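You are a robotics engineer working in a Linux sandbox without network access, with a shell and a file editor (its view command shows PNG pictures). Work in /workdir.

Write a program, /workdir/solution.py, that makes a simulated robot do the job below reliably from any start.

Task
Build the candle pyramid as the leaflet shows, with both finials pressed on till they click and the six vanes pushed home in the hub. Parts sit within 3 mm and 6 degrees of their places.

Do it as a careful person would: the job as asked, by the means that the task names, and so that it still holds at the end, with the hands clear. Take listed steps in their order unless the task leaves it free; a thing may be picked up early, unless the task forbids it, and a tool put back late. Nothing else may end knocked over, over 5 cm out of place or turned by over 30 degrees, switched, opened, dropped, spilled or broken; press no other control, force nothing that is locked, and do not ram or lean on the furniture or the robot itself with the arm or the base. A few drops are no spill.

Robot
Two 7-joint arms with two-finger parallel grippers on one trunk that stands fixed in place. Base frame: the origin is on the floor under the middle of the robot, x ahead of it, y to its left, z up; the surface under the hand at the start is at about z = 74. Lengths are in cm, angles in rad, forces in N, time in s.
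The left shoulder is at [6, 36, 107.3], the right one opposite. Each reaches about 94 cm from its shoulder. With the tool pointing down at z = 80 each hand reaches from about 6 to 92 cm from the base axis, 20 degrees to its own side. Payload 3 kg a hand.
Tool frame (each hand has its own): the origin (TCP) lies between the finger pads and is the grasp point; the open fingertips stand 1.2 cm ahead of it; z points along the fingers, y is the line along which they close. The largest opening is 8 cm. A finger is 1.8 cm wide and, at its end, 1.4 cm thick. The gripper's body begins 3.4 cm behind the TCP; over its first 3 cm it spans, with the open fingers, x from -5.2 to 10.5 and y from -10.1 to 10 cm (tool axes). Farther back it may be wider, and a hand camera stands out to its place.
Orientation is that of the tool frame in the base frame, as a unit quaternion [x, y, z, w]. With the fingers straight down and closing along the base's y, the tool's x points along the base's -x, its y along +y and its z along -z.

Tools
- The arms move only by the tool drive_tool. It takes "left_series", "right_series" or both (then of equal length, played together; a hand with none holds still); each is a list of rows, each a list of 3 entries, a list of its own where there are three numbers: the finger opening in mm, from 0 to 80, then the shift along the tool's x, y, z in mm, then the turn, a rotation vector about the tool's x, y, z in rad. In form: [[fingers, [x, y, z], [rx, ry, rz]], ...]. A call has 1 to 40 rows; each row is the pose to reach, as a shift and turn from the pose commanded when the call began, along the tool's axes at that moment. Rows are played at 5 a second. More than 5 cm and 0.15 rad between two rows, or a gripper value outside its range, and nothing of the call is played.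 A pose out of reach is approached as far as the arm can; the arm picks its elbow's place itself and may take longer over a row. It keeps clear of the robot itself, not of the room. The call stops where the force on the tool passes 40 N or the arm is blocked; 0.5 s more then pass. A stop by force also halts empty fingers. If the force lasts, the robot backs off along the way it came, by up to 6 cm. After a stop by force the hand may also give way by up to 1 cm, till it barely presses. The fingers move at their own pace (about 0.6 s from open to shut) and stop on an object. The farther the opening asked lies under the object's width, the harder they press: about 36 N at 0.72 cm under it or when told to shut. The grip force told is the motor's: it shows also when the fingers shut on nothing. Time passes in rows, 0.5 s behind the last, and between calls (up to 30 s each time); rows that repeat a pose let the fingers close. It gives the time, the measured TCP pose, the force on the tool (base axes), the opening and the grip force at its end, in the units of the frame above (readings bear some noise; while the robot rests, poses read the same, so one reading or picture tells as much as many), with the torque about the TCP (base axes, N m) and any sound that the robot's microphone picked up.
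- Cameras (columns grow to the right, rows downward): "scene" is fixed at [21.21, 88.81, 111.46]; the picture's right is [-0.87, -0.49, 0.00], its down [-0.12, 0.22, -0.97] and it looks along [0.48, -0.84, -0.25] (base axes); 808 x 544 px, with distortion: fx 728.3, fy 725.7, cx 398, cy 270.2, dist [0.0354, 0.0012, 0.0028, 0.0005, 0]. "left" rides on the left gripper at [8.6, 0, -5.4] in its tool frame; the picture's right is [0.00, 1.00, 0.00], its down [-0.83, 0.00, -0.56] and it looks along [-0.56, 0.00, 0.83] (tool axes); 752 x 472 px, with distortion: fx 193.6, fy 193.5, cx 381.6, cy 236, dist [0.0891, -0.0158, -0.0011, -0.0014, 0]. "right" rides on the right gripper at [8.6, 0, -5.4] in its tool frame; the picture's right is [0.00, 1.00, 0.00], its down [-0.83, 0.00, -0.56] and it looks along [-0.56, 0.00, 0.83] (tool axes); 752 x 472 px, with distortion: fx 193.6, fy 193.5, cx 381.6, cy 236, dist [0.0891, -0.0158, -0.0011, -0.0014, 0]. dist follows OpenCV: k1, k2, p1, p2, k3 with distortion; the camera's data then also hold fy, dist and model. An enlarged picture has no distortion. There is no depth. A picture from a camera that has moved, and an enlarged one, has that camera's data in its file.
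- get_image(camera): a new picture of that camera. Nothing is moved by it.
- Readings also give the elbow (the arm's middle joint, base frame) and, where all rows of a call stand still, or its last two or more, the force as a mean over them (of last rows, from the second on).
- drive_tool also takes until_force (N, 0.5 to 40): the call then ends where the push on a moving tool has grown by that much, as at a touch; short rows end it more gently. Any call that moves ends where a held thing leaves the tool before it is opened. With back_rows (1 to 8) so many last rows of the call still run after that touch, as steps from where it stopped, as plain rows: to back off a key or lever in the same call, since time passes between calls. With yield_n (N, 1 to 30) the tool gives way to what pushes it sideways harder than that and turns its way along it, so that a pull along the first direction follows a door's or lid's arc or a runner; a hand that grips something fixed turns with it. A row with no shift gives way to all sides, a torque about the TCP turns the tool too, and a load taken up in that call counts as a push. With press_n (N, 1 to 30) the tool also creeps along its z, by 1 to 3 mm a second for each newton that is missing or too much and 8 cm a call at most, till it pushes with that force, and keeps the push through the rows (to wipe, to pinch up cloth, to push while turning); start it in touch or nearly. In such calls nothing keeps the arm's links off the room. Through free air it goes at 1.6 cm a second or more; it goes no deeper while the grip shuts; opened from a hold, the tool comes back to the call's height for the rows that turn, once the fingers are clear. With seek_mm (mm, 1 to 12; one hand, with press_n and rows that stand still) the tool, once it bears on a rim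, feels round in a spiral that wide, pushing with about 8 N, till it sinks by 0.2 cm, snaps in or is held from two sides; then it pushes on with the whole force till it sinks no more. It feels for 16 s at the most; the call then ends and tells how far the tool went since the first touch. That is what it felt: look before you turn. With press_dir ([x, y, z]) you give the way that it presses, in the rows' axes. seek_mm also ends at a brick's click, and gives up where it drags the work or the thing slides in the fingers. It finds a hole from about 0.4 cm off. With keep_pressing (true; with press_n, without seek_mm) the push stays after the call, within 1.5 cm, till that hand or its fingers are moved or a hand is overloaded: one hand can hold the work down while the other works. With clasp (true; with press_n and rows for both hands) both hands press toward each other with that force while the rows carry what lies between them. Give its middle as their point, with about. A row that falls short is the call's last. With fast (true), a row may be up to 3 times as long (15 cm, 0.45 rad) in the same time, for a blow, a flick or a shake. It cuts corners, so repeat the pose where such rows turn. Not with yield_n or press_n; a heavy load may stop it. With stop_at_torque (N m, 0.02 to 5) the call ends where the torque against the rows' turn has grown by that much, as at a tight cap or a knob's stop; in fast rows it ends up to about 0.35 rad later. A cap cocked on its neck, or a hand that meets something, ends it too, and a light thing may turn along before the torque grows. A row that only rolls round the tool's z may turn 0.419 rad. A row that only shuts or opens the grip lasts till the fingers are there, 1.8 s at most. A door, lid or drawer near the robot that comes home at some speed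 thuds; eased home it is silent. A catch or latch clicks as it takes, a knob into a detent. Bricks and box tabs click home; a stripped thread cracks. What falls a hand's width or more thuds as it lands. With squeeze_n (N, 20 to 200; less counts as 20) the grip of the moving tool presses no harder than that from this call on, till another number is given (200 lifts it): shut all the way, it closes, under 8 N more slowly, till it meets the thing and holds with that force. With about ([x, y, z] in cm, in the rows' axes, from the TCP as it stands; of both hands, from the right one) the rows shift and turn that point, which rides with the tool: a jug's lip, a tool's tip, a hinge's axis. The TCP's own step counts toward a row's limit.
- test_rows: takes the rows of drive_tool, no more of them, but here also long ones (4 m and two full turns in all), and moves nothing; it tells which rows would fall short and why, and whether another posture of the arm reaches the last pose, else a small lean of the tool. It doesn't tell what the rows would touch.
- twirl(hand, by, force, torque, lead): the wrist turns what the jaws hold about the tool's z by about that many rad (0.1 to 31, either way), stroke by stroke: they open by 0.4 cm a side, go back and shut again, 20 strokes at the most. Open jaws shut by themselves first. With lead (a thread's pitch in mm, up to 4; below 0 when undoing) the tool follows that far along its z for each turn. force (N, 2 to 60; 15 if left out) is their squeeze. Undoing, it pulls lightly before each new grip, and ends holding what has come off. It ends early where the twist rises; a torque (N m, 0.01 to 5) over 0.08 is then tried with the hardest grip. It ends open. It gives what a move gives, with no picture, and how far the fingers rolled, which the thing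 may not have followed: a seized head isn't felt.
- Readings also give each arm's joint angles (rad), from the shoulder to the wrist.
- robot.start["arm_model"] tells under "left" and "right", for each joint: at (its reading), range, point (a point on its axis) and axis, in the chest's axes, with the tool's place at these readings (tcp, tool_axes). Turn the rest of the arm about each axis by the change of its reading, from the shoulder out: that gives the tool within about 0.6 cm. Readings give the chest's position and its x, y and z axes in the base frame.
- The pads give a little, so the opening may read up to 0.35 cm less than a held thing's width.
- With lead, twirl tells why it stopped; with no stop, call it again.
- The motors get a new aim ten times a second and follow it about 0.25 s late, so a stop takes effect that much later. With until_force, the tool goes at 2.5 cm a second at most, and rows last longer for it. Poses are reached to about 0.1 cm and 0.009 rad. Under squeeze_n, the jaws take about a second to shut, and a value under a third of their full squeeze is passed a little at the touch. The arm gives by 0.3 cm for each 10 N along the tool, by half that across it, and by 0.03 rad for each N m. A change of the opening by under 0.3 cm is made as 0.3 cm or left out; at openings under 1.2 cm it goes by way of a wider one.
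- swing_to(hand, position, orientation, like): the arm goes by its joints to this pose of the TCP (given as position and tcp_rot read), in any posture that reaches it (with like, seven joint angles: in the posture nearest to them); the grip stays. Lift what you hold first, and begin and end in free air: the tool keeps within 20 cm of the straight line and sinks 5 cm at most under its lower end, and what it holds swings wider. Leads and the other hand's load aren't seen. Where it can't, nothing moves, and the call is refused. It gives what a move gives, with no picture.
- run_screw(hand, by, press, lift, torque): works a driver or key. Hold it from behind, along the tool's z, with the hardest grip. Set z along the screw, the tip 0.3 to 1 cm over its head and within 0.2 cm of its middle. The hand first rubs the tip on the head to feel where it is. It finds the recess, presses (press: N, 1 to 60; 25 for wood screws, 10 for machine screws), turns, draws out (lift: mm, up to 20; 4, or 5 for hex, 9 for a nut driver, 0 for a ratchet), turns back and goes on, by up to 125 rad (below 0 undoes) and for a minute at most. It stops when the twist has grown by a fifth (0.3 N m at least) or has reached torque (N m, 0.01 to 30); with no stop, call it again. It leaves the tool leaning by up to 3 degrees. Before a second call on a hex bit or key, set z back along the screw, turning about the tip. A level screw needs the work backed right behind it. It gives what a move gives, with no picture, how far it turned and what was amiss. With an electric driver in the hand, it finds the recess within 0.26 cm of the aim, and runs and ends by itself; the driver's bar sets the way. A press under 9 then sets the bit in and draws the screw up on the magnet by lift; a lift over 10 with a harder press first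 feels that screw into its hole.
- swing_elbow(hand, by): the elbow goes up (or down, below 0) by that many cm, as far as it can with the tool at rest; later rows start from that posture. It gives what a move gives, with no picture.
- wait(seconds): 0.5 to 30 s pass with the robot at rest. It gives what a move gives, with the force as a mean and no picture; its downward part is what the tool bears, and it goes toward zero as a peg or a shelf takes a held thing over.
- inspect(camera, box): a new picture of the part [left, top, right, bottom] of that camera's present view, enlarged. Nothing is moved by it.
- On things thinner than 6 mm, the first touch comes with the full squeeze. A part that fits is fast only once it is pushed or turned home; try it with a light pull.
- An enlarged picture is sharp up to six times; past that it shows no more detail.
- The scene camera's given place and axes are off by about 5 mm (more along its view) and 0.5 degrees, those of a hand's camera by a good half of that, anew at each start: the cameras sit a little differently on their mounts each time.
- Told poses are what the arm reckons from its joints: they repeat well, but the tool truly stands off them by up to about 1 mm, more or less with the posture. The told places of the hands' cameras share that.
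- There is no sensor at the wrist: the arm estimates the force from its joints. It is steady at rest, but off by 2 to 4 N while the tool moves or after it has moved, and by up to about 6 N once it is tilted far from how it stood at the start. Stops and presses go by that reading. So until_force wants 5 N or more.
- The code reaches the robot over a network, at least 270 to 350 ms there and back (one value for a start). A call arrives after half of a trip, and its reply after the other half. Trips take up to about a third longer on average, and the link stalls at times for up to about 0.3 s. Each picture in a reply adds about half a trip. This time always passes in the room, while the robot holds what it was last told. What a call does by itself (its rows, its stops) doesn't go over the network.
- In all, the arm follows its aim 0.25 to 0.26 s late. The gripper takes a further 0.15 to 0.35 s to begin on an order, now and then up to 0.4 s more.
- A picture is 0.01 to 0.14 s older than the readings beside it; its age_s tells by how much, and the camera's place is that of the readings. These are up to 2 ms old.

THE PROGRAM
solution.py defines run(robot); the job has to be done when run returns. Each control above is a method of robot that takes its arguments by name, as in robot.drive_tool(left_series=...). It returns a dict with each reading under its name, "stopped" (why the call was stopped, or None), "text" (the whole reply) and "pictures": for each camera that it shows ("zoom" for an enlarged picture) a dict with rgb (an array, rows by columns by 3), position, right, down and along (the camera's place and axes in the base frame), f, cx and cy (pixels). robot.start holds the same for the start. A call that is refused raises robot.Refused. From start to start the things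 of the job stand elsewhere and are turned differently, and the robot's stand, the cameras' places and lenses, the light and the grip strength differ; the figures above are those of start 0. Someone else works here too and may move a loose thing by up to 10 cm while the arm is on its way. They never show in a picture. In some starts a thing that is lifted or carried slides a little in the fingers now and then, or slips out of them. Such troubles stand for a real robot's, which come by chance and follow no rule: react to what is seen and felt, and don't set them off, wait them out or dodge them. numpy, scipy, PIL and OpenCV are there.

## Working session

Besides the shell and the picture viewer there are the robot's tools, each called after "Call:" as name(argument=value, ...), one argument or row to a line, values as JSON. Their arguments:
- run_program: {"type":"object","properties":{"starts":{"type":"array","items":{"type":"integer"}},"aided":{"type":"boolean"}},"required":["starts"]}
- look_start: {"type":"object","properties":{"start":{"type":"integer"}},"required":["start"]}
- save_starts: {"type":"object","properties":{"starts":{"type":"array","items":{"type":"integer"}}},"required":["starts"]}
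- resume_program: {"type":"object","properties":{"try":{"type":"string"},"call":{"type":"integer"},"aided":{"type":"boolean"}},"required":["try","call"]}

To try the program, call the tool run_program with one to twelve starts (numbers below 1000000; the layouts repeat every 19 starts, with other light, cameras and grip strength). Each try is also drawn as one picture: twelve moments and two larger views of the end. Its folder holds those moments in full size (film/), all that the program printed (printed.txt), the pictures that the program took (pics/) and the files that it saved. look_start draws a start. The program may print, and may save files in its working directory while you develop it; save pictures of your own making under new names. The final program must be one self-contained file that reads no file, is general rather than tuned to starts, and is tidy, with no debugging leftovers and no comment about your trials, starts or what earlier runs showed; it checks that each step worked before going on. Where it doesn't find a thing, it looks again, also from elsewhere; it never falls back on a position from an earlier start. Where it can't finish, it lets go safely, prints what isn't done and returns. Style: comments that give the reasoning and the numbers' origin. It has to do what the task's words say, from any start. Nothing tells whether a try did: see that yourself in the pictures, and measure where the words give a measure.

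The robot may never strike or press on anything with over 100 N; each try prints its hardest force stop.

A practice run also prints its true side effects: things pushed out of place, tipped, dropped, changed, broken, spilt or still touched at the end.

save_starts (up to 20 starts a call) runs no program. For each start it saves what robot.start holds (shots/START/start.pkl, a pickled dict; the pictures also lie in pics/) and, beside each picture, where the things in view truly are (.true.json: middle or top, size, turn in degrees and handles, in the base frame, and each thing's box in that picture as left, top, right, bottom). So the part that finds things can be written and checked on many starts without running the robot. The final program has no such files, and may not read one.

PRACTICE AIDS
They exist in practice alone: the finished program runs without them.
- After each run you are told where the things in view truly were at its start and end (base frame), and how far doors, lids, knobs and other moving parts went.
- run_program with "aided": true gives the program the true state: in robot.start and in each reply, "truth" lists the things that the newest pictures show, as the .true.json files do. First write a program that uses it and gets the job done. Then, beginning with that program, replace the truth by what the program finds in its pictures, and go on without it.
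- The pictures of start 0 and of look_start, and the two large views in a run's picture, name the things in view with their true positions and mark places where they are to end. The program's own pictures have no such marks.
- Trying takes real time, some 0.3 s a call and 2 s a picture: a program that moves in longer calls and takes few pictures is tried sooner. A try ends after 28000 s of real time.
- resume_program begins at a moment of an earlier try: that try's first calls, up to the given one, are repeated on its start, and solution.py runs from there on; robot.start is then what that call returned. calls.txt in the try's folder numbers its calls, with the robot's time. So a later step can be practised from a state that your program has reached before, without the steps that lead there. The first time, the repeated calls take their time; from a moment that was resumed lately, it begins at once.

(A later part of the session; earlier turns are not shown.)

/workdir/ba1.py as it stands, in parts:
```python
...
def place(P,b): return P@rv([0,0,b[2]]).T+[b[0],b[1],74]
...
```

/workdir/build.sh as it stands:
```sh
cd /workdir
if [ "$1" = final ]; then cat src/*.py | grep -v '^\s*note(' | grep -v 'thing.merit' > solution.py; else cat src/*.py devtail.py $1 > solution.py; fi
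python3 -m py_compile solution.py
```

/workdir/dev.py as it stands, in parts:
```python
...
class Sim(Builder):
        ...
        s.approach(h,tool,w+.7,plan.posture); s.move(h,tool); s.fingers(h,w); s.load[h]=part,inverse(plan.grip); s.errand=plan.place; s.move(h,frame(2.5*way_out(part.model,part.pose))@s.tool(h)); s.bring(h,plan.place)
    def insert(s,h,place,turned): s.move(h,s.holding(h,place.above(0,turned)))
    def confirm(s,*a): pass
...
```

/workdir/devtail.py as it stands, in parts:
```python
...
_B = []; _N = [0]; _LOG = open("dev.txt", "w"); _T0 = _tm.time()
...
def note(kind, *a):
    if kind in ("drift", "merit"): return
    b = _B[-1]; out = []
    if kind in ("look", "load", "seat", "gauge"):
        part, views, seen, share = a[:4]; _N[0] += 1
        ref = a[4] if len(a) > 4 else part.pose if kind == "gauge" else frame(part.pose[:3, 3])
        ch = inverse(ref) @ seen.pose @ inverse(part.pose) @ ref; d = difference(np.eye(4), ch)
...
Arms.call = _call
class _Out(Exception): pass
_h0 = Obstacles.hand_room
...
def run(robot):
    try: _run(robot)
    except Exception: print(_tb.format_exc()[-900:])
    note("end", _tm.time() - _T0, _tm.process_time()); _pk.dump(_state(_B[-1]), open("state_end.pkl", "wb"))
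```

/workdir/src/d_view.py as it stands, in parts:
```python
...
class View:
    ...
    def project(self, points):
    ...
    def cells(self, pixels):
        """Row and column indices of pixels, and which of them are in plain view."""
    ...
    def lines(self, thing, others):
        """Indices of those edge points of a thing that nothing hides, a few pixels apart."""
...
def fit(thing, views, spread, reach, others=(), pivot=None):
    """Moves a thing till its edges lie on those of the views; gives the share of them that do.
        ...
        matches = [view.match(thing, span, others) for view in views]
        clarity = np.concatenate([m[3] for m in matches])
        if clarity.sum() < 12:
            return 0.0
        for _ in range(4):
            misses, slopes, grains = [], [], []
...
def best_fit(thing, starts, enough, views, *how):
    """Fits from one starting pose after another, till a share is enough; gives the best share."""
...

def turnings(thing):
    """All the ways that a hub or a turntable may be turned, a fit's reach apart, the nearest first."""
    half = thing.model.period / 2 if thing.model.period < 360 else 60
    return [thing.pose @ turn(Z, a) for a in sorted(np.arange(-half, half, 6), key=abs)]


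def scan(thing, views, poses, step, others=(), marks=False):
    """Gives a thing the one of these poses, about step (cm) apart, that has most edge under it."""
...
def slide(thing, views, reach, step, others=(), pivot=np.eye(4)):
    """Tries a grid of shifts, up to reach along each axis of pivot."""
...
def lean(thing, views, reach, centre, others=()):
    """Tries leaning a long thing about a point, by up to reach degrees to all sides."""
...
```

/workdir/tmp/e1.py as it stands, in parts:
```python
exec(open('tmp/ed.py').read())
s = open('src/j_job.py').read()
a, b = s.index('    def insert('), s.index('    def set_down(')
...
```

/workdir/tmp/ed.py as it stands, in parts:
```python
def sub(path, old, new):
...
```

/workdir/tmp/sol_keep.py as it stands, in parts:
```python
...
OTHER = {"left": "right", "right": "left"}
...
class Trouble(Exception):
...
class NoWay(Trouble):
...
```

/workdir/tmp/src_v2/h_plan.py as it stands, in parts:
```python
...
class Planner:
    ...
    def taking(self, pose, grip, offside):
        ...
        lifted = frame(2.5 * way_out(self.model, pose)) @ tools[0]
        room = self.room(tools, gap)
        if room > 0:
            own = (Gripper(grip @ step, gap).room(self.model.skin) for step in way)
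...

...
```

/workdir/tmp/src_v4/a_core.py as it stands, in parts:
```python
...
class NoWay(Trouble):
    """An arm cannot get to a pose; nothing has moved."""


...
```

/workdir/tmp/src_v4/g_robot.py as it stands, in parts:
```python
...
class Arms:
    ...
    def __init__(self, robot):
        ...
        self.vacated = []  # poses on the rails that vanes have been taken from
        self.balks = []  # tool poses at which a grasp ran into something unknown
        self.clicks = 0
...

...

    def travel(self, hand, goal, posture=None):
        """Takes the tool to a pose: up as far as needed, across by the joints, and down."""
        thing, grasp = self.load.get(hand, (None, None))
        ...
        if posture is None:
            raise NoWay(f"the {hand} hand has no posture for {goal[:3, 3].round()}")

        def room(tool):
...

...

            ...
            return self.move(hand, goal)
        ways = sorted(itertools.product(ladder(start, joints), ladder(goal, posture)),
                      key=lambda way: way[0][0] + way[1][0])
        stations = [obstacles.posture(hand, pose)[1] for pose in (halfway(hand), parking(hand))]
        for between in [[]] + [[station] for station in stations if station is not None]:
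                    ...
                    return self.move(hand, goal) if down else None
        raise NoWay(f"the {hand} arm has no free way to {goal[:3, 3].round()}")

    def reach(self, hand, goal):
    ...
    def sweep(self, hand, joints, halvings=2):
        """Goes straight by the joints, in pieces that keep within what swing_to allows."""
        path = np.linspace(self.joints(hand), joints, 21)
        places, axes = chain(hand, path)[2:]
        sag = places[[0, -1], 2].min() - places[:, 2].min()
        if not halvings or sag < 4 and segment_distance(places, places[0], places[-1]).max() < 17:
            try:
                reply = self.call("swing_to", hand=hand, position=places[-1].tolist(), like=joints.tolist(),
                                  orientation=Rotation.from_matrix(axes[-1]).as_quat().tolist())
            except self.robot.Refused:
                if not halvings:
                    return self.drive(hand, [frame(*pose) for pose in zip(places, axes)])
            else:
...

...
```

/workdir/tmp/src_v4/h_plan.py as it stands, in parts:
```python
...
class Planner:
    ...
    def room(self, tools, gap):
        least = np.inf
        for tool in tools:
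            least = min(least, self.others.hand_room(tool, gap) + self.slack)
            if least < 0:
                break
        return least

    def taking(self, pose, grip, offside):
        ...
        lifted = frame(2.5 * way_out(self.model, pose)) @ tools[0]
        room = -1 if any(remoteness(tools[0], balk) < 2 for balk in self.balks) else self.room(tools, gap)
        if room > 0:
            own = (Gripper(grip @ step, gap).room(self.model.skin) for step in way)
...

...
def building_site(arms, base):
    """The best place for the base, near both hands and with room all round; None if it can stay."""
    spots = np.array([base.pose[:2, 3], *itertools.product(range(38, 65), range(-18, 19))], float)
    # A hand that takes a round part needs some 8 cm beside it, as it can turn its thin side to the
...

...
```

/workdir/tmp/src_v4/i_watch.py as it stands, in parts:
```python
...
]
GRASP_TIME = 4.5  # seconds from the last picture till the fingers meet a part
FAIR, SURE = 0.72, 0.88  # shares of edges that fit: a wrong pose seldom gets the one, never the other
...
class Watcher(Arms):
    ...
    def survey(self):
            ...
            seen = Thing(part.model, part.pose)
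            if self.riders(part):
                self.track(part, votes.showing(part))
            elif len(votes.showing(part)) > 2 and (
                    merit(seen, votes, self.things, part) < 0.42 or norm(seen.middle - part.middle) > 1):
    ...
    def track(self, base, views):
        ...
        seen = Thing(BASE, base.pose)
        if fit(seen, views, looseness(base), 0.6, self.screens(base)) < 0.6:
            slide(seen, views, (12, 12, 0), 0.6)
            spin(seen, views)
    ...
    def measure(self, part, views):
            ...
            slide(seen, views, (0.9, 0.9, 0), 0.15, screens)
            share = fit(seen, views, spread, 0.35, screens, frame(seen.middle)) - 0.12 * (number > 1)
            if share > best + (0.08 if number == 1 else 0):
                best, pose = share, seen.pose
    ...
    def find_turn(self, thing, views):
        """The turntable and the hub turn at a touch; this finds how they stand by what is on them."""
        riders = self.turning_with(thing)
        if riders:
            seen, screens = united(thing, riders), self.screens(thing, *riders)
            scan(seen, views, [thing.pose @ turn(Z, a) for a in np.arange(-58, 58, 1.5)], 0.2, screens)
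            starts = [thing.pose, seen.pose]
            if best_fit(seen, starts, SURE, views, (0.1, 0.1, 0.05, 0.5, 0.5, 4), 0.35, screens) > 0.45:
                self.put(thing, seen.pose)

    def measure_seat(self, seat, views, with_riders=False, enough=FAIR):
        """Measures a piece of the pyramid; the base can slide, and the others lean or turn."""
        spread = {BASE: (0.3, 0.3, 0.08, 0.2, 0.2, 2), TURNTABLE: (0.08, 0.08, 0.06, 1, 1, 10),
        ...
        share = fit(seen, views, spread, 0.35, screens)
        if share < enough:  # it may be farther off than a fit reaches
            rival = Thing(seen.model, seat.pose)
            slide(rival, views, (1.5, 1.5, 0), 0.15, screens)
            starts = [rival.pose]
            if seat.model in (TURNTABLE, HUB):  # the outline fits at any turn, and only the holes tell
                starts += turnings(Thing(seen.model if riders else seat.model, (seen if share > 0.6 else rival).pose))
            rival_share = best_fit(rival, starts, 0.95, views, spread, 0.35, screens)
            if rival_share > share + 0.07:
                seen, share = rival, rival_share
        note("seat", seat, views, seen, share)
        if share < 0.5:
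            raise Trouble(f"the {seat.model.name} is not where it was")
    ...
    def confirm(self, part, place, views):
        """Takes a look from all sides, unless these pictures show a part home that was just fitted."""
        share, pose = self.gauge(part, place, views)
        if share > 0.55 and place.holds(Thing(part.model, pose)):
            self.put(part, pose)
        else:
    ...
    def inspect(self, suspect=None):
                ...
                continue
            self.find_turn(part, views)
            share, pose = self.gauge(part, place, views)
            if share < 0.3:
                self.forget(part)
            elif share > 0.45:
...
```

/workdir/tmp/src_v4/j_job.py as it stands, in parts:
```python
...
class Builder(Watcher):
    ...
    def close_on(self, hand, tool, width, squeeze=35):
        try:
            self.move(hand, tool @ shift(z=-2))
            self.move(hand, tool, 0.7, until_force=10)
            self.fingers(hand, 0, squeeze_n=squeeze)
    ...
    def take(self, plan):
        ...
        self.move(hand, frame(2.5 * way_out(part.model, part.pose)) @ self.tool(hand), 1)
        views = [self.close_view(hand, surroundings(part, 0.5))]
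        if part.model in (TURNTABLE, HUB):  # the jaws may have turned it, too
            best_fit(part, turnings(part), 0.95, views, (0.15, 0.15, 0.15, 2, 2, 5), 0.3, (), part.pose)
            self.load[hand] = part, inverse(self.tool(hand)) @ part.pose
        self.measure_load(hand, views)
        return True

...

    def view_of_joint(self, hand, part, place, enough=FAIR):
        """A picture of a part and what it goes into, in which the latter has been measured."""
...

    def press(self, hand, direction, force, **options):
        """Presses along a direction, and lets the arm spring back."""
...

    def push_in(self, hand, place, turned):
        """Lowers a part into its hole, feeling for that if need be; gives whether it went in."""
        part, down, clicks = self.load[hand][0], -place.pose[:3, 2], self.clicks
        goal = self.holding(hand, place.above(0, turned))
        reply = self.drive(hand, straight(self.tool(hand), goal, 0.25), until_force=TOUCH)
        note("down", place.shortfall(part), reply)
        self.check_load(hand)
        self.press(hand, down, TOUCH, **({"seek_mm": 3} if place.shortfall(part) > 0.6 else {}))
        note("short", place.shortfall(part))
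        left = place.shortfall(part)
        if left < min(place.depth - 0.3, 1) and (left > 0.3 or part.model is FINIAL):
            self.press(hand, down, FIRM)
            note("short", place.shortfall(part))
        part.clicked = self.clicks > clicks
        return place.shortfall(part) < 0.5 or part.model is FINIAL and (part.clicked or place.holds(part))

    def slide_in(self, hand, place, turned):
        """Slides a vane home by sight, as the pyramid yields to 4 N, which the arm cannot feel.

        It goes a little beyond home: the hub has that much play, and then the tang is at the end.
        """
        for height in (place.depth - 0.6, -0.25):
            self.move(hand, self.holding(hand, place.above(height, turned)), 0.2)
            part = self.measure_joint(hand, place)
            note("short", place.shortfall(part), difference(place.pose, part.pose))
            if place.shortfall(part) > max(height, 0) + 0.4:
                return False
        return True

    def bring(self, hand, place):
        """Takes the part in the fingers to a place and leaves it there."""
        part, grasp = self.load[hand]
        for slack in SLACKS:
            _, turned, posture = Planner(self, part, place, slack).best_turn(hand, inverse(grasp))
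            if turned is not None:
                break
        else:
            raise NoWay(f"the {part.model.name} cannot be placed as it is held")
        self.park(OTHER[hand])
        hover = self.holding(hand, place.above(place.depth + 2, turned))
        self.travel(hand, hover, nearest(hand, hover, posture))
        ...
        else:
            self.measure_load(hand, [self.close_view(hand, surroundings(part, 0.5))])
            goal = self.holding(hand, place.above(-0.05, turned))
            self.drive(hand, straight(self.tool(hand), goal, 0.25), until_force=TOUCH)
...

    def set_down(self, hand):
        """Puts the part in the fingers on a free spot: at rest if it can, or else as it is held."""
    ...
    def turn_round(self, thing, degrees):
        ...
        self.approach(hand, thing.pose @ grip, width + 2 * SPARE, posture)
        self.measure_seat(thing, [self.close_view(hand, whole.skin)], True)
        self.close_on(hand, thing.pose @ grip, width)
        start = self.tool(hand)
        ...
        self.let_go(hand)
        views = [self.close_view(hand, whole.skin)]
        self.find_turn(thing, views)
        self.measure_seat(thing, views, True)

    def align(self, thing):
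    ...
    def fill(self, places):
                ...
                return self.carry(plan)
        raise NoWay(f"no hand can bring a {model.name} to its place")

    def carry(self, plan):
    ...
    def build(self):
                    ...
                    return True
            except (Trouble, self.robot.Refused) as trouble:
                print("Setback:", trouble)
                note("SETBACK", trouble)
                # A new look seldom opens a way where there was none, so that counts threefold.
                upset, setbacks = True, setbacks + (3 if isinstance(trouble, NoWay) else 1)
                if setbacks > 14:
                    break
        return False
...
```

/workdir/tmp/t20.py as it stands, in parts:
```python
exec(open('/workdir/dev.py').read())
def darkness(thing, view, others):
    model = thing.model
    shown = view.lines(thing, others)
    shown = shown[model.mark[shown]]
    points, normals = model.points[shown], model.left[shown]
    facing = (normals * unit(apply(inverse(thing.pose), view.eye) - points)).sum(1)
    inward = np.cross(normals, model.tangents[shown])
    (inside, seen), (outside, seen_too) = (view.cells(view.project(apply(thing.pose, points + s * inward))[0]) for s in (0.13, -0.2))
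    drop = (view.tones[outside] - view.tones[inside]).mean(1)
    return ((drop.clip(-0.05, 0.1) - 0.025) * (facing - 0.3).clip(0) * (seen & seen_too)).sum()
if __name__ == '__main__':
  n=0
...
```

View /workdir/tmp/m.jpg

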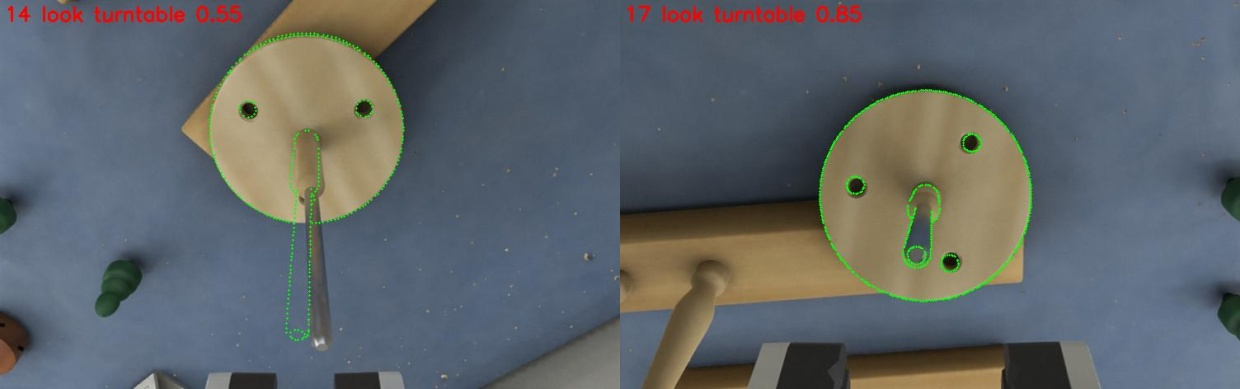

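```bash
cd /workdir && export OMP_NUM_THREADS=1 && grep -H " look #" runs/023_*/dev.txt | awk '$5<0.7 {print $1,$3,$4,$5}' | sed 's/runs.023_//; s/.dev.txt//' | tr '\n' ';'; cat > tmp/e.py <<'EOF'
exec(open('tmp/ed.py').read())
# ---- view
sub('d_view.py','''def turnings(thing):
    """All the ways that a hub or a turntable may be turned, a fit's reach apart, the nearest first."""
    half = thing.model.period / 2 if thing.model.period < 360 else 60
    return [thing.pose @ turn(Z, a) for a in sorted(np.arange(-half, half, 6), key=abs)]
''','''def darkness(thing, view, others):
    """How well the holes of a thing lie on dark spots: about 0.5 for each, and below 0 on plain wood."""
    model, shown = thing.model, view.lines(thing, others)
    shown = shown[model.mark[shown]]
    points, inward = model.points[shown], model.inward[shown]
    facing = (model.left[shown] * unit(apply(inverse(thing.pose), view.eye) - points)).sum(1)
    inside, seen = view.cells(view.project(apply(thing.pose, points + 0.13 * inward))[0])
    outside, seen_too = view.cells(view.project(apply(thing.pose, points - 0.2 * inward))[0])
    drop = (view.tones[outside] - view.tones[inside]).mean(1).clip(-0.05, 0.1)
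    return ((drop - 0.025) * (facing - 0.3).clip(0) * (seen & seen_too)).sum()
''')
sub('d_view.py','''        clarity = np.concatenate([m[3] for m in matches])
        if clarity.sum() < 12:
            return 0.0
''','''        if sum(m[3].sum() for m in matches) < 12:
            return 0.0
        clarity = np.concatenate([m[3] for m in matches])
''')
# ---- watch
sub('i_watch.py','''        """The turntable and the hub turn at a touch; this finds how they stand by what is on them."""
        riders = self.turning_with(thing)
        if riders:
            seen, screens = united(thing, riders), self.screens(thing, *riders)
            scan(seen, views, [thing.pose @ turn(Z, a) for a in np.arange(-58, 58, 1.5)], 0.2, screens)
            starts = [thing.pose, seen.pose]
            if best_fit(seen, starts, SURE, views, (0.1, 0.1, 0.05, 0.5, 0.5, 4), 0.35, screens) > 0.45:
                self.put(thing, seen.pose)

    def measure_seat(self, seat, views, with_riders=False, enough=FAIR):
''','''        """The turntable and the hub turn at a touch; their holes, or what is in these, tell how far."""
        if thing.model not in (TURNTABLE, HUB):
            return
        riders, turns = self.turning_with(thing), np.arange(-58, 61, 2)
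        seen, screens = united(thing, riders), self.screens(thing, *riders)
        poses = [thing.pose @ turn(Z, a) for a in turns]
        dark = [sum(darkness(Thing(seen.model, pose), view, screens) for view in views) for pose in poses]
        starts = [poses[np.argmax(dark - 0.001 * abs(turns))] if max(dark) > 0.3 else thing.pose]
        if riders:
            scan(seen, views, poses, 0.25, screens)
            starts.append(seen.pose)
        if best_fit(seen, starts, SURE, views, (0.1, 0.1, 0.05, 0.5, 0.5, 4), 0.35, screens) > 0.45:
            self.put(thing, seen.pose)

    def measure_seat(self, seat, views, with_riders=False, afresh=False):
''')
sub('i_watch.py','''        if share < enough:  # it may be farther off than a fit reaches
            rival = Thing(seen.model, seat.pose)
            slide(rival, views, (1.5, 1.5, 0), 0.15, screens)
            starts = [rival.pose]
            if seat.model in (TURNTABLE, HUB):  # the outline fits at any turn, and only the holes tell
                starts += turnings(Thing(seen.model if riders else seat.model, (seen if share > 0.6 else rival).pose))
            rival_share = best_fit(rival, starts, 0.95, views, spread, 0.35, screens)
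            if rival_share > share + 0.07:
                seen, share = rival, rival_share
        note("seat", seat, views, seen, share)
''','''        if share < (SURE if afresh else FAIR):  # it may be farther off than a fit reaches
            rival = Thing(seen.model, seat.pose)
            slide(rival, views, (1.5, 1.5, 0), 0.15, screens)
            rival_share = fit(rival, views, spread, 0.35, screens)
            if rival_share > share + 0.07:
                seen, share = rival, rival_share
        note("seat", seat, views, seen, share)
        if seat.model in (TURNTABLE, HUB) and share > 0.3 and (afresh or share < FAIR):
            self.put(seat, seen.pose)  # the outline fits however it is turned, so that is looked into
            self.find_turn(seat, views)
            seen.pose = seat.pose
            share = fit(seen, views, spread, 0.2, screens)
            note("turn", np.degrees(difference(_last_seen[0], seen.pose)[5]), share)
''')
sub('i_watch.py','''        share, pose = self.gauge(part, place, views)
        if share > 0.55 and place.holds(Thing(part.model, pose)):
''','''        self.find_turn(part, views)
        share, pose = self.gauge(part, place, views)
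        if share > 0.55 and place.holds(Thing(part.model, pose)):
''')
sub('i_watch.py','''            share = fit(seen, views, spread, 0.35, screens, frame(seen.middle)) - 0.12 * (number > 1)
''','''            if number == 1 and model in (TURNTABLE, POST):  # a slight lean takes their tips far off
                lean(seen, views, 6, apply(seen.pose, 2.4 * Z), screens)
            share = fit(seen, views, spread, 0.35, screens, frame(seen.middle)) - 0.12 * (number > 1)
''')
sub('i_watch.py','''            if self.riders(part):
                self.track(part, votes.showing(part))
''','''            if self.riders(part):
                self.track(part, votes.showing(part))
''')
sub('i_watch.py','''        if fit(seen, views, looseness(base), 0.6, self.screens(base)) < 0.6:
''','''        if views and fit(seen, views, looseness(base), 0.6, self.screens(base)) < 0.6:
''')
sub('i_watch.py','GRASP_TIME = 4.5','GRASP_TIME = 5.3')
# ---- robot
sub('g_robot.py','''        """Goes straight by the joints, in pieces that keep within what swing_to allows."""
        path = np.linspace(self.joints(hand), joints, 21)
        places, axes = chain(hand, path)[2:]
        sag = places[[0, -1], 2].min() - places[:, 2].min()
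        if not halvings or sag < 4 and segment_distance(places, places[0], places[-1]).max() < 17:
''','''        """Goes straight by the joints, in pieces that keep within what swing_to allows."""
        path = np.linspace(self.joints(hand), joints, 21)
        pieces = int(np.ptp(path, axis=0).max() / 0.5) + 1
        if hand in self.load and pieces > 1 and halvings:  # a long swing with a load may go a way of its own
            for stop in np.linspace(path[0], joints, pieces + 1)[1:]:
                self.sweep(hand, stop, 0)
            return None
        places, axes = chain(hand, path)[2:]
        sag = places[[0, -1], 2].min() - places[:, 2].min()
        if not halvings or sag < 4 and segment_distance(places, places[0], places[-1]).max() < 17:
''')
sub('g_robot.py','''    def travel(self, hand, goal, posture=None):
''','''    def travel(self, hand, goal, posture=None, unjam=True):
''')
sub('g_robot.py','''        ways = sorted(itertools.product(ladder(start, joints), ladder(goal, posture)),
                      key=lambda way: way[0][0] + way[1][0])
''','''        rises = ladder(start, joints)
        for way in (Z, -start[:3, 2]) if unjam and not rises else ():
            # At the end of a joint's range there is no telling how the arm will rise, so it is tried.
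            line = straight(start, frame(8 * way) @ start, 1)
            if min(map(room, line)) > min(room(start), 0) - 0.05:
                self.drive(hand, line, until_force=12)
                return self.travel(hand, goal, posture, False)
        ways = sorted(itertools.product(rises, ladder(goal, posture)), key=lambda way: way[0][0] + way[1][0])
''')
# ---- job
sub('j_job.py','''            self.move(hand, tool @ shift(z=-2))
''','''            self.move(hand, tool @ shift(z=-APPROACH))
''')
sub('j_job.py','''        views = [self.close_view(hand, surroundings(part, 0.5))]
        if part.model in (TURNTABLE, HUB):  # the jaws may have turned it, too
            best_fit(part, turnings(part), 0.95, views, (0.15, 0.15, 0.15, 2, 2, 5), 0.3, (), part.pose)
            self.load[hand] = part, inverse(self.tool(hand)) @ part.pose
        self.measure_load(hand, views)
''','''        self.measure_load(hand, [self.close_view(hand, surroundings(part, 0.5))])
''')
s=open('src/j_job.py').read()
a=s.index('    def view_of_joint'); b=s.index('    def press(')
s=s[:a]+'''    def view_of_joint(self, hand, part, place, afresh=False):
        """A picture of a part and what it goes into, in which the latter has been measured."""
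        seat = place.seat
        near = seat.skin[norm(seat.skin - place.pose[:3, 3]) < (20 if seat.model is BASE else 9)]
        views = [self.close_view(hand, np.vstack([part.skin[norm(part.model.skin[:, :2]) < 8.5], near]))]
        self.measure_seat(seat, views, part.model is TREE, afresh)
        return views

    def measure_joint(self, hand, place, afresh=False):
        """Both halves are measured in the same picture, so the camera's own error drops out."""
        part = self.check_load(hand)
        views = self.view_of_joint(hand, part, place, afresh)
        if not self.measure_load(hand, views, SURE if afresh else FAIR):
            raise Trouble(f"the {part.model.name} is not as it was in the fingers")
        return part

    def hover(self, hand, place):
        """Takes the part in the fingers to 2 cm before a place; gives how it is to be turned there."""
        part, grasp = self.load[hand]
        for slack in SLACKS:
            _, turned, posture = Planner(self, part, place, slack).best_turn(hand, inverse(grasp))
            if turned is not None:
                self.park(OTHER[hand])
                goal = self.holding(hand, place.above(place.depth + 2, turned))
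                self.travel(hand, goal, nearest(hand, goal, posture))
                return turned
        raise NoWay(f"the {part.model.name} cannot be placed as it is held")

    def aim(self, hand, place, turned):
        """Brings the part to just before its hole; False if that is too far off to go straight."""
        for look in range(7):
            part = self.measure_joint(hand, place, not look)
            goal = place.above(place.depth + 0.35, turned)
            miss = difference(part.pose, goal)
            note("miss", miss)
            aside, askew = norm(miss[:3] - (miss[:3] @ place.out) * place.out), norm(miss[3:])
            if aside > 2 or askew > 0.25:
                return False
            if aside < 0.065 and norm(miss[:3]) < 0.3 and askew < 0.03:
                break
            way = straight(self.tool(hand), self.holding(hand, goal), 0.7)
            if self.drive(hand, way, until_force=12)["stopped"]:
                break  # it has met something: it is nearer than it seemed
        return True

'''+s[b:]
a=s.index('    def push_in'); b=s.index('    def set_down(')
s=s[:a]+'''    def push_in(self, hand, place, turned):
        """Lowers a part into its hole, feeling for that if need be; gives whether it went in."""
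        part, down, clicks = self.load[hand][0], -place.pose[:3, 2], self.clicks
        goal = self.holding(hand, place.above(0, turned))
        reply = self.drive(hand, straight(self.tool(hand), goal, 0.25), until_force=TOUCH)
        note("down", place.shortfall(part), reply)
        self.check_load(hand)
        felt = place.shortfall(part) > 0.6
        self.press(hand, down, TOUCH, **({"seek_mm": 3} if felt else {}))
        note("short", place.shortfall(part))
        if self.clicks == clicks and (felt or part.model is not FINIAL):
            self.measure_joint(hand, place)  # it may have given way in the fingers instead
        left = place.shortfall(part)
        note("short", left, difference(place.pose @ turned, part.pose))
        if left < min(place.depth - 0.3, 1) and (left > 0.3 or part.model is FINIAL):
            self.press(hand, down, FIRM)
            note("short", place.shortfall(part))
        if part.model is FINIAL:  # it is never pulled at once it has caught
            return self.clicks > clicks or place.holds(part)
        return place.shortfall(part) < 0.5 and angle(part.pose[:3, 2], -down) < 8

    def slide_in(self, hand, place, turned):
        """Slides a vane home by sight, as the pyramid yields to 4 N, which the arm cannot feel.

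        It goes a little beyond home: the hub has that much play, and then the tang is at the end.
        """
        for height, most in ((place.depth - 0.6, place.depth - 0.38), (-0.25, 0.4)):
            self.move(hand, self.holding(hand, place.above(height, turned)), 0.2)
            part = self.measure_joint(hand, place)
            note("short", place.shortfall(part), difference(place.pose, part.pose))
            if place.shortfall(part) > most:
                return False
        return True

    def insert(self, hand, place):
        """Fits the part in the fingers; whenever that fails, it is drawn out again the way it came."""
        push = self.slide_in if place.model is VANE else self.push_in
        for _ in range(4):
            turned, home = self.hover(hand, place), False
            try:
                home = self.aim(hand, place, turned) and push(hand, place, turned)
            finally:
                if not home and hand in self.load:
                    rise = max(place.depth + 2 - place.shortfall(self.check_load(hand)), 0)
                    self.move(hand, frame(rise * place.pose[:3, :3] @ place.out) @ self.tool(hand), 0.7)
            if home:
                return
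        raise Trouble(f"the {place.model.name} does not go in")

    def lay(self, hand, place):
        """Puts the part in the fingers down on the table or the rails."""
        part, turned = self.load[hand][0], self.hover(hand, place)
        self.measure_load(hand, [self.close_view(hand, surroundings(part, 0.5))])
        goal = self.holding(hand, place.above(-0.05, turned))
        self.drive(hand, straight(self.tool(hand), goal, 0.25), until_force=TOUCH)
        note("lay", self.readings)
        self.let_go(hand)
        self.put(part, place.above(0, turned))
        if not self.measure(part, [self.close_view(hand, surroundings(part, 1.2))]):
            self.forget(part)
            raise Trouble(f"the {part.model.name} has not stayed where it was put")

    def bring(self, hand, place):
        """Takes the part in the fingers to a place and leaves it there."""
        if not place.seat:
            return self.lay(hand, place)
        part, clicks = self.load[hand][0], self.clicks
        self.insert(hand, place)
        del self.load[hand]
        part.seat, part.pose = place.seat, frame(place.pose[:3, 3], part.pose[:3, :3])
        self.let_go(hand)
        part.clicked = self.clicks > clicks  # a finial may catch only as the fingers open
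        return self.confirm(part, place, self.view_of_joint(hand, part, place))

'''+s[b:]
open('src/j_job.py','w').write(s)
sub('j_job.py','''        views = [self.close_view(hand, whole.skin)]
        self.find_turn(thing, views)
        self.measure_seat(thing, views, True)
''','''        self.measure_seat(thing, [self.close_view(hand, whole.skin)], True, True)
''')
sub('j_job.py','''        self.measure_seat(thing, [self.close_view(hand, whole.skin)], True)
        self.close_on''','''        self.measure_seat(thing, [self.close_view(hand, whole.skin)], True, True)
        self.close_on''')
EOF
python3 tmp/e.py; grep -n "HEARD" runs/02[03]*/dev.txt | awk '{$1="";print}' | sort | uniq -c
```

```text
start12:103 #5 tree 0.59;start14:169 #11 base 0.10;start15:75 #1 base 0.67;start15:136 #8 tree 0.63;start15:161 #10 post 0.63;start15:169 #11 post 0.62;start15:198 #14 turntable 0.55;start16:621 #93 crossbar 0.56;start17:145 #10 turntable 0.25;start18:636 #120 finial 0.00;     34  HEARD snap
```

```bash
cd /workdir && export OMP_NUM_THREADS=1 && cat > tmp/e.py <<'EOF'
exec(open('tmp/ed.py').read())
sub('i_watch.py','''        note("seat", seat, views, seen, share)
        if seat.model in (TURNTABLE, HUB) and share > 0.3 and (afresh or share < FAIR):
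            self.put(seat, seen.pose)  # the outline fits however it is turned, so that is looked into
            self.find_turn(seat, views)
            seen.pose = seat.pose
            share = fit(seen, views, spread, 0.2, screens)
            note("turn", np.degrees(difference(_last_seen[0], seen.pose)[5]), share)
''','''        note("seat", seat, views, seen, share)
        if (with_riders or seat.model is HUB) and (afresh or share < FAIR):
            if share > 0.5:  # its outline fits however it is turned
                self.put(seat, seen.pose)
            self.find_turn(seat, views)
            note("turn", np.degrees(difference(seen.pose, seat.pose)[5]))
            seen.pose = seat.pose
            share = fit(seen, views, spread, 0.2, screens)
''')
sub('a_core.py','''    """An arm cannot get to a pose; nothing has moved."""
''','''    """No way is known to do a step; nothing has been touched."""


class Blocked(NoWay):
    """An arm cannot get to one pose; another may do."""
''')
sub('g_robot.py','''            raise NoWay(f"the {hand} hand has no posture for {goal[:3, 3].round()}")
''','''            raise Blocked(f"the {hand} hand has no posture for {goal[:3, 3].round()}")
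''')
sub('g_robot.py','''        raise NoWay(f"the {hand} arm has no free way to {goal[:3, 3].round()}")
''','''        self.balks.append(goal)
        raise Blocked(f"the {hand} arm has no free way to {goal[:3, 3].round()}")
''')
sub('g_robot.py','''# tool poses at which a grasp ran into something unknown''','''# tool poses that could not be got to, or at which a grasp failed''')
sub('h_plan.py','''        least = np.inf
        for tool in tools:
            least = min(least, self.others.hand_room(tool, gap) + self.slack)
''','''        least = np.inf
        for tool in tools:
            if any(norm(tool[:3, 3] - balk[:3, 3]) < 1.5 and remoteness(tool, balk) < 1.5 for balk in self.balks):
                return -1
            least = min(least, self.others.hand_room(tool, gap) + self.slack)
''')
sub('h_plan.py','''        room = -1 if any(remoteness(tools[0], balk) < 2 for balk in self.balks) else self.room(tools, gap)
''','''        room = self.room(tools, gap)
''')
sub('h_plan.py','range(38, 65)','range(41, 65)')
sub('j_job.py','''        raise NoWay(f"no hand can bring a {model.name} to its place")
''','''        self.balks.clear()  # what was in the way may have gone
        raise NoWay(f"no hand can bring a {model.name} to its place")
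''')
sub('j_job.py','''            except (Trouble, self.robot.Refused) as trouble:
                print("Setback:", trouble)
                note("SETBACK", trouble)
                # A new look seldom opens a way where there was none, so that counts threefold.
                upset, setbacks = True, setbacks + (3 if isinstance(trouble, NoWay) else 1)
                if setbacks > 14:
''','''            except Exception as trouble:  # a refusal or an unforeseen state calls for a new look, too
                print("Setback:", trouble)
                note("SETBACK", trouble)
                upset = upset or not isinstance(trouble, Blocked)
                setbacks += 3 if type(trouble) is NoWay else 1  # a new look seldom helps against that
                if setbacks > 16:
''')
s=open('devtail.py').read()
s=s.replace('class _Out(Exception)','class _Out(BaseException)').replace('except Exception: print(_tb','except BaseException: print(_tb')
s=s.replace('''    b = _B[-1]; out = []
''','''    b = _B[-1]; out = []
    if kind == "turn" and abs(a[0]) < 1.5: return
    if kind == "SETBACK" and not isinstance(a[0], Trouble): print(_tb.format_exc()[-700:])
''')
open('devtail.py','w').write(s)
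s=open('dev.py').read()
s=s.replace("def insert(s,h,place,turned): s.move(h,s.holding(h,place.above(0,turned)))","def insert(s,h,place): turned=s.hover(h,place); s.move(h,s.holding(h,place.above(0,turned)))")
open('dev.py','w').write(s)
EOF
python3 tmp/e.py; bash build.sh; for r in runs/02[03]_*; do awk -v r=${r#runs/} '/ plan /{p=$3" "$4" "$5" "$6; if(f){printf " -> next %s;", p; f=0}} /SETBACK/{ if ($0 ~ /slipped|left the tool|not as it was|is not where it was|shut to/) {s=$0; sub(/.*SETBACK /,"",s); printf "\n%s t=%s %s: %s", r, $1, p, substr(s,1,45); f=1}}' $r/dev.txt; done | sed 's/_start/_/g'; cat tmp/plall.sh
```

```text
020_0 t=1176 vane [ 63.2 -38.1: the right arm was stopped on its way (stopped -> next vane [ 63.5 -42.7;
020_1 t=177 turntable [75.3 49.6 82.4]: the turntable has slipped out of the fingers -> next turntable [75.4 49.6 82.4];
020_1 t=695 finial [ 54.8 -42.: the right arm was stopped on its way (stopped -> next finial [ 59.1 -29.1;
020_2 t=858 vane [ 53.4 -23.: the hub is not where it was -> next vane [ 57.2 -28.;
020_6 t=276 tree [78.3 38.4 76.7]: the tree has slipped out of the fingers -> next tree [78.2 38.4 76.8];
020_6 t=542 candle [56.4 38. 77.7]: the left hand fell short: stopped in row 1 (l -> next candle [56.5 37.9 77.7];
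020_6 t=884 hub [ 76.4 -12.6: the right arm was stopped on its way (stopped -> next hub [ 76.5 -13.4;
020_8 t=532 crossbar [79.2 -2.1 74.7]: the crossbar is not as it was in the fingers
023_14 t=966 vane [ 63.3 -13.: the hub is not where it was -> next vane [ 63.2 -17.9;export OMP_NUM_THREADS=1; cd /workdir
python3 tmp/pl.py 0 1 2 3 4 5 6 7 8 > tmp/o1.txt 2>&1 & python3 tmp/pl.py 9 10 12 13 14 15 16 17 18 > tmp/o2.txt 2>&1; wait; cat tmp/o1.txt tmp/o2.txt | cut -c1-330
```

```bash
cd /workdir && export OMP_NUM_THREADS=1 && timeout 560 python3 tmp/pl.py 10 14 2>&1 | cut -c1-330; python3 -m pyflakes solution.py 2>&1 | head
```

```text
10 88s >baL3[41 -9] tuL5/30 >trL9/120[39 14] trL12/75 trL5 trL6 caL2 caL2 caL5 caL3 poL2 poL3 crR7 fiR6 fiL11 huR4 vaR7 vaR10 vaR7 vaR6 vaR7 vaR7
14 64s >baL3[ 43 -11] tuL4 trL5 trR5 trL8 caL2 caL3 caL5 caL3 poL3 poL3 crR12o2.5 fiL5 fiR9 huR4 vaR9 vaR7 vaR7 vaR10 vaR7 vaR6
python3.13: No module named pyflakes
```

Call:
run_program(
  starts=[29,31,33,34,30,38],
)

```text
start 29: the program ran to its end; ended at 1393 s after 685 calls; force stops 0; side effects: none; picture: runs/029_start29/film.png
truly, at the start (base frame, cm): candle pyramid base middle [65.4, 5.3, 75.9], turned -95.0 degrees; pyramid turntable middle [80.1, 25.7, 81.9], turned 141.0 degrees; little green tree middle [68.3, 33.8, 75.0], turned 65.0 degrees; little green tree middle [51.4, 0.9, 76.8], turned -137.0 degrees; little green tree middle [80.5, 15.5, 76.8], turned 10.0 degrees; red candle middle [56.4, 38.0, 77.7], turned -90.0 degrees; red candle middle [56.4, 33.0, 77.7], turned -90.0 degrees; red candle middle [56.4, 28.0, 77.7], turned -90.0 degrees; red candle middle [56.4, 23.0, 77.7], turned -90.0 degrees; pale pyramid post middle [73.5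, 35.0, 82.5], turned -90.0 degrees; pale pyramid post middle [73.5, 40.0, 82.5], turned -90.0 degrees; pyramid crossbar middle [73.3, -32.1, 74.7], turned 162.0 degrees; fan hub middle [77.9, -11.3, 75.2], turned -83.0 degrees; fan vane middle [58.6, -12.2, 75.4], turned 6.0 degrees; fan vane middle [58.8, -17.6, 75.4], turned 4.0 degrees; fan vane middle [58.3, -23.0, 75.4], turned 0.0 degrees
truly, at the end (base frame, cm): candle pyramid base middle [41.0, -8.9, 75.9], turned -20.0 degrees; pyramid turntable middle [41.0, -9.0, 83.6], turned 100.0 degrees; little green tree middle [44.2, -8.4, 80.2], turned -5.0 degrees; little green tree middle [38.9, -6.4, 80.2], turned -47.0 degrees; little green tree middle [39.8, -12.1, 80.2], turned 60.0 degrees; red candle middle [38.5, -2.0, 79.3], turned 11.0 degrees; red candle middle [47.4, -5.3, 79.3], turned 90.0 degrees; red candle middle [43.5, -15.9, 79.3], turned 69.0 degrees; red candle middle [34.5, -12.6, 79.3], turned 108.0 degrees; pale pyramid post middle [34.4, -6.5, 82.1], turned 72.0 degrees; pale pyramid post middle [47.5, -11.4, 82.1], turned 108.0 degrees; pyramid crossbar middle [41.0, -9.0, 87.6], turned -20.0 degrees; fan hub middle [40.9, -9.0, 91.8], turned -78.0 degrees; fan vane middle [46.4, -10.9, 92.1], turned -20.0 degrees; fan vane middle [45.3, -5.2, 92.1], turned 40.0 degrees; fan vane middle [39.9, -3.3, 92.1], turned 100.0 degrees
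The pyramid is built.

start 31: the program ran to its end; ended at 1457 s after 705 calls; force stops 0; side effects: none; picture: runs/029_start31/film.png
truly, at the start (base frame, cm): candle pyramid base middle [65.1, -5.2, 75.9], turned -52.0 degrees; pyramid turntable middle [49.0, 21.2, 82.3], turned 2.0 degrees; little green tree middle [57.8, 41.3, 75.0], turned -16.0 degrees; little green tree middle [78.0, 25.3, 76.8], turned 90.0 degrees; little green tree middle [81.5, 15.3, 76.8], turned -105.0 degrees; red candle middle [56.4, 28.0, 77.7], turned -90.0 degrees; red candle middle [56.4, 23.0, 77.7], turned -90.0 degrees; red candle middle [56.4, 18.0, 77.7], turned -90.0 degrees; red candle middle [56.4, 13.0, 77.7], turned -90.0 degrees; pale pyramid post middle [73.5, 25.0, 82.5], turned -90.0 degrees; pale pyramid post middle [73.5, 30.0, 82.5], turned -90.0 degrees; pyramid crossbar middle [72.9, -47.6, 74.7], turned 54.0 degrees; fan hub middle [73.6, -23.5, 75.2], turned -78.0 degrees; fan vane middle [58.3, -23.0, 75.4], turned 0.0 degrees; fan vane middle [58.3, -28.0, 75.4], turned 0.0 degrees; fan vane middle [58.5, -32.9, 75.4], turned -5.0 degrees
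truly, at the end (base frame, cm): candle pyramid base middle [45.1, -4.0, 75.9], turned 20.0 degrees; pyramid turntable middle [45.1, -4.0, 83.6], turned -159.0 degrees; little green tree middle [43.0, -6.5, 80.2], turned -55.0 degrees; little green tree middle [43.9, -0.9, 80.2], turned -131.0 degrees; little green tree middle [48.4, -4.5, 80.2], turned 77.0 degrees; red candle middle [51.5, -7.7, 79.3], turned 34.0 degrees; red candle middle [42.6, -11.0, 79.3], turned 131.0 degrees; red candle middle [38.7, -0.4, 79.3], turned -69.0 degrees; red candle middle [47.6, 3.0, 79.3], turned -126.0 degrees; pale pyramid post middle [51.7, -1.6, 82.1], turned 67.0 degrees; pale pyramid post middle [38.5, -6.4, 82.1], turned 149.0 degrees; pyramid crossbar middle [45.1, -4.0, 87.6], turned 20.0 degrees; fan hub middle [45.1, -4.0, 91.8], turned -42.0 degrees; fan vane middle [46.4, 1.6, 92.1], turned 76.0 degrees; fan vane middle [40.9, 0.0, 92.1], turned 136.0 degrees; fan vane middle [39.6, -5.6, 92.1], turned -164.0 degrees
Setback: the tree has not stayed where it was put
The pyramid is built.

start 33: the program ran to its end; ended at 1864 s after 898 calls; force stops 0; side effects: none; picture: runs/029_start33/film.png
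truly, at the start (base frame, cm): candle pyramid base middle [69.4, 9.4, 75.9], turned -94.0 degrees; pyramid turntable middle [87.6, 36.7, 82.3], turned 112.0 degrees; little green tree middle [53.8, 8.7, 76.8], turned 98.0 degrees; little green tree middle [85.1, 6.1, 76.8], turned 92.0 degrees; little green tree middle [55.7, 16.4, 76.8], turned 155.0 degrees; red candle middle [61.4, 38.0, 77.7], turned -90.0 degrees; red candle middle [61.4, 33.0, 77.7], turned -90.0 degrees; red candle middle [61.4, 28.0, 77.7], turned -90.0 degrees; red candle middle [61.4, 23.0, 77.7], turned -90.0 degrees; pale pyramid post middle [78.5, 35.0, 82.5], turned -90.0 degrees; pale pyramid post middle [78.5, 40.0, 82.5], turned -90.0 degrees; pyramid crossbar middle [78.7, -41.8, 74.7], turned 0.0 degrees; fan hub middle [80.8, -19.0, 75.2], turned -97.0 degrees; fan vane middle [63.3, -13.0, 75.4], turned 0.0 degrees; fan vane middle [63.3, -18.0, 75.4], turned 0.0 degrees; fan vane middle [63.3, -23.0, 75.4], turned 0.0 degrees
truly, at the end (base frame, cm): candle pyramid base middle [43.0, -11.0, 75.9], turned -120.0 degrees; pyramid turntable middle [43.0, -11.0, 83.6], turned 25.0 degrees; little green tree middle [44.4, -14.0, 80.2], turned -126.0 degrees; little green tree middle [39.7, -10.7, 80.2], turned 155.0 degrees; little green tree middle [44.9, -8.3, 80.2], turned -151.0 degrees; red candle middle [50.3, -9.7, 79.3], turned 111.0 degrees; red candle middle [45.5, -18.0, 79.3], turned 29.0 degrees; red candle middle [35.7, -12.3, 79.3], turned -11.0 degrees; red candle middle [40.5, -4.1, 79.3], turned 50.0 degrees; pale pyramid post middle [46.5, -5.0, 82.1], turned -53.0 degrees; pale pyramid post middle [39.5, -17.1, 82.1], turned -171.0 degrees; pyramid crossbar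 middle [43.0, -11.0, 87.6], turned 60.0 degrees; fan hub middle [43.0, -11.0, 91.8], turned 135.0 degrees; fan vane middle [41.3, -16.7, 92.2], turned -107.0 degrees; fan vane middle [55.4, -8.3, 75.5], turned -15.0 degrees; fan vane middle [44.7, -5.4, 91.9], turned 73.0 degrees
Setback: the hub has slipped out of the fingers
Setback: not all the parts have been found
Setback: no vane is to be seen
Setback: no hand can bring a vane to its place
Setback: no hand can bring a vane to its place
Setback: no hand can bring a vane to its place
Setback: no hand can bring a vane to its place
Setback: no hand can bring a vane to its place
Not done: 1 x vane

start 34: the program ran to its end; ended at 1177 s after 627 calls; force stops 0; side effects: none; picture: runs/029_start34/film.png
truly, at the start (base frame, cm): candle pyramid base middle [37.7, 1.1, 75.9], turned -8.0 degrees; pyramid turntable middle [71.5, 23.8, 83.5], turned 167.0 degrees; little green tree middle [61.5, 5.6, 76.8], turned -87.0 degrees; little green tree middle [72.2, 47.5, 76.8], turned -78.0 degrees; little green tree middle [69.9, 7.2, 76.8], turned -1.0 degrees; red candle middle [51.4, 38.0, 77.7], turned -90.0 degrees; red candle middle [51.4, 33.0, 77.7], turned -90.0 degrees; red candle middle [51.4, 28.0, 77.7], turned -90.0 degrees; red candle middle [51.4, 23.0, 77.7], turned -90.0 degrees; pale pyramid post middle [68.5, 35.0, 82.5], turned -90.0 degrees; pale pyramid post middle [68.5, 40.0, 82.5], turned -90.0 degrees; pyramid crossbar middle [70.1, -39.5, 74.7], turned 103.0 degrees; fan hub middle [66.2, -6.6, 75.2], turned -85.0 degrees; fan vane middle [53.3, -13.0, 75.4], turned 0.0 degrees; fan vane middle [53.3, -18.0, 75.4], turned 0.0 degrees; fan vane middle [53.3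, -23.0, 75.4], turned 0.0 degrees
truly, at the end (base frame, cm): candle pyramid base middle [37.3, 1.0, 75.9], turned -9.0 degrees; pyramid turntable middle [37.3, 1.0, 83.6], turned 170.0 degrees; little green tree middle [39.9, -1.1, 80.2], turned 54.0 degrees; little green tree middle [34.3, -0.1, 80.2], turned 43.0 degrees; little green tree middle [37.9, 4.3, 80.2], turned -122.0 degrees; red candle middle [41.1, -5.3, 79.3], turned -81.0 degrees; red candle middle [31.8, -3.8, 79.3], turned 101.0 degrees; red candle middle [33.5, 7.4, 79.3], turned -41.0 degrees; red candle middle [42.9, 5.9, 79.3], turned 100.0 degrees; pale pyramid post middle [44.3, 0.0, 82.1], turned -140.0 degrees; pale pyramid post middle [30.4, 2.1, 82.1], turned 101.0 degrees; pyramid crossbar middle [37.3, 1.0, 87.6], turned -9.0 degrees; fan hub middle [37.3, 1.0, 91.8], turned -67.0 degrees; fan vane middle [43.1, 0.3, 92.1], turned -9.0 degrees; fan vane middle [41.0, 5.7, 92.0], turned 51.0 degrees; fan vane middle [35.2, 6.4, 92.0], turned 111.0 degrees
The pyramid is built.

start 30: the program ran to its end; ended at 1302 s after 647 calls; force stops 0; side effects: none; picture: runs/029_start30/film.png
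truly, at the start (base frame, cm): candle pyramid base middle [64.5, -0.9, 75.9], turned -6.0 degrees; pyramid turntable middle [88.2, 16.5, 82.3], turned -87.0 degrees; little green tree middle [69.4, 38.0, 76.8], turned 95.0 degrees; little green tree middle [54.1, 19.2, 76.8], turned 93.0 degrees; little green tree middle [83.9, 26.8, 76.8], turned 136.0 degrees; red candle middle [61.4, 33.0, 77.7], turned -90.0 degrees; red candle middle [61.4, 28.0, 77.7], turned -90.0 degrees; red candle middle [61.4, 23.0, 77.7], turned -90.0 degrees; red candle middle [61.4, 18.0, 77.7], turned -90.0 degrees; pale pyramid post middle [78.5, 30.0, 82.5], turned -90.0 degrees; pale pyramid post middle [78.5, 35.0, 82.5], turned -90.0 degrees; pyramid crossbar middle [75.9, -42.6, 74.7], turned 99.0 degrees; fan hub middle [75.5, -17.2, 75.2], turned -119.0 degrees; fan vane middle [63.3, -18.0, 75.4], turned 0.0 degrees; fan vane middle [63.3, -23.0, 75.4], turned 0.0 degrees; fan vane middle [63.3, -28.0, 75.4], turned 0.0 degrees
truly, at the end (base frame, cm): candle pyramid base middle [48.0, -0.1, 75.9], turned 0.0 degrees; pyramid turntable middle [48.0, -0.1, 83.6], turned 177.0 degrees; little green tree middle [50.7, -1.9, 80.2], turned -98.0 degrees; little green tree middle [45.0, -1.6, 80.2], turned -119.0 degrees; little green tree middle [48.2, 3.2, 80.2], turned -75.0 degrees; red candle middle [52.8, -5.7, 79.3], turned 129.0 degrees; red candle middle [43.3, -5.7, 79.3], turned 151.0 degrees; red candle middle [43.2, 5.6, 79.3], turned 90.0 degrees; red candle middle [52.7, 5.6, 79.3], turned 90.0 degrees; pale pyramid post middle [55.0, 0.0, 82.2], turned -70.0 degrees; pale pyramid post middle [41.0, -0.1, 82.2], turned -151.0 degrees; pyramid crossbar middle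 [48.0, -0.1, 87.6], turned -180.0 degrees; fan hub middle [48.0, -0.1, 91.8], turned 61.0 degrees; fan vane middle [45.1, 4.9, 92.1], turned 119.0 degrees; fan vane middle [42.2, 0.0, 92.0], turned 179.0 degrees; fan vane middle [45.0, -5.0, 92.1], turned -121.0 degrees
The pyramid is built.

start 38: the program ran to its end; ended at 1894 s after 905 calls; force stops 0; side effects: none; picture: runs/029_start38/film.png
truly, at the start (base frame, cm): candle pyramid base middle [73.0, -0.7, 75.9], turned 95.0 degrees; pyramid turntable middle [75.3, 44.9, 82.3], turned -111.0 degrees; little green tree middle [61.3, 8.9, 75.0], turned 130.0 degrees; little green tree middle [88.6, 4.0, 76.8], turned 38.0 degrees; little green tree middle [89.9, 17.3, 76.8], turned 99.0 degrees; red candle middle [61.4, 33.0, 77.7], turned -90.0 degrees; red candle middle [61.4, 28.0, 77.7], turned -90.0 degrees; red candle middle [61.4, 23.0, 77.7], turned -90.0 degrees; red candle middle [61.4, 18.0, 77.7], turned -90.0 degrees; pale pyramid post middle [78.5, 30.0, 82.5], turned -90.0 degrees; pale pyramid post middle [78.5, 35.0, 82.5], turned -90.0 degrees; pyramid crossbar middle [83.1, -23.9, 74.7], turned 81.0 degrees; fan hub middle [73.5, -24.3, 75.2], turned -92.0 degrees; fan vane middle [63.6, -17.0, 75.4], turned -6.0 degrees; fan vane middle [63.3, -23.0, 75.4], turned 0.0 degrees; fan vane middle [63.6, -27.8, 75.4], turned -5.0 degrees
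truly, at the end (base frame, cm): candle pyramid base middle [43.9, 8.3, 75.9], turned 39.0 degrees; pyramid turntable middle [43.9, 8.2, 83.6], turned 156.0 degrees; little green tree middle [45.9, 5.6, 80.2], turned 91.0 degrees; little green tree middle [45.3, 11.3, 80.2], turned -81.0 degrees; little green tree middle [40.6, 7.9, 80.2], turned 143.0 degrees; red candle middle [36.7, 9.7, 79.3], turned 107.0 degrees; red candle middle [44.1, 15.7, 79.3], turned 48.0 degrees; red candle middle [51.2, 6.8, 79.3], turned 108.0 degrees; red candle middle [43.8, 0.9, 79.3], turned 111.0 degrees; pale pyramid post middle [38.5, 3.8, 82.2], turned -90.0 degrees; pale pyramid post middle [49.4, 12.7, 82.2], turned 131.0 degrees; pyramid crossbar middle [43.9, 8.2, 87.6], turned 39.0 degrees; fan hub middle [43.9, 8.3, 91.8], turned 98.0 degrees; fan vane middle [39.3, 4.7, 92.1], turned -144.0 degrees; fan vane middle [44.6, 2.5, 92.1], turned -84.0 degrees; fan vane middle [49.2, 6.0, 92.1], turned -24.0 degrees
Setback: the right hand fell short: stopped in row 8 (right hand): the force on the tool changed by as much as was asked; the commanded pose now lies on the row's line, as far along as the tool got
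Setback: the vane does not go in
Setback: the vane does not go in
Setback: the hub is not where it was
The pyramid is built.
```

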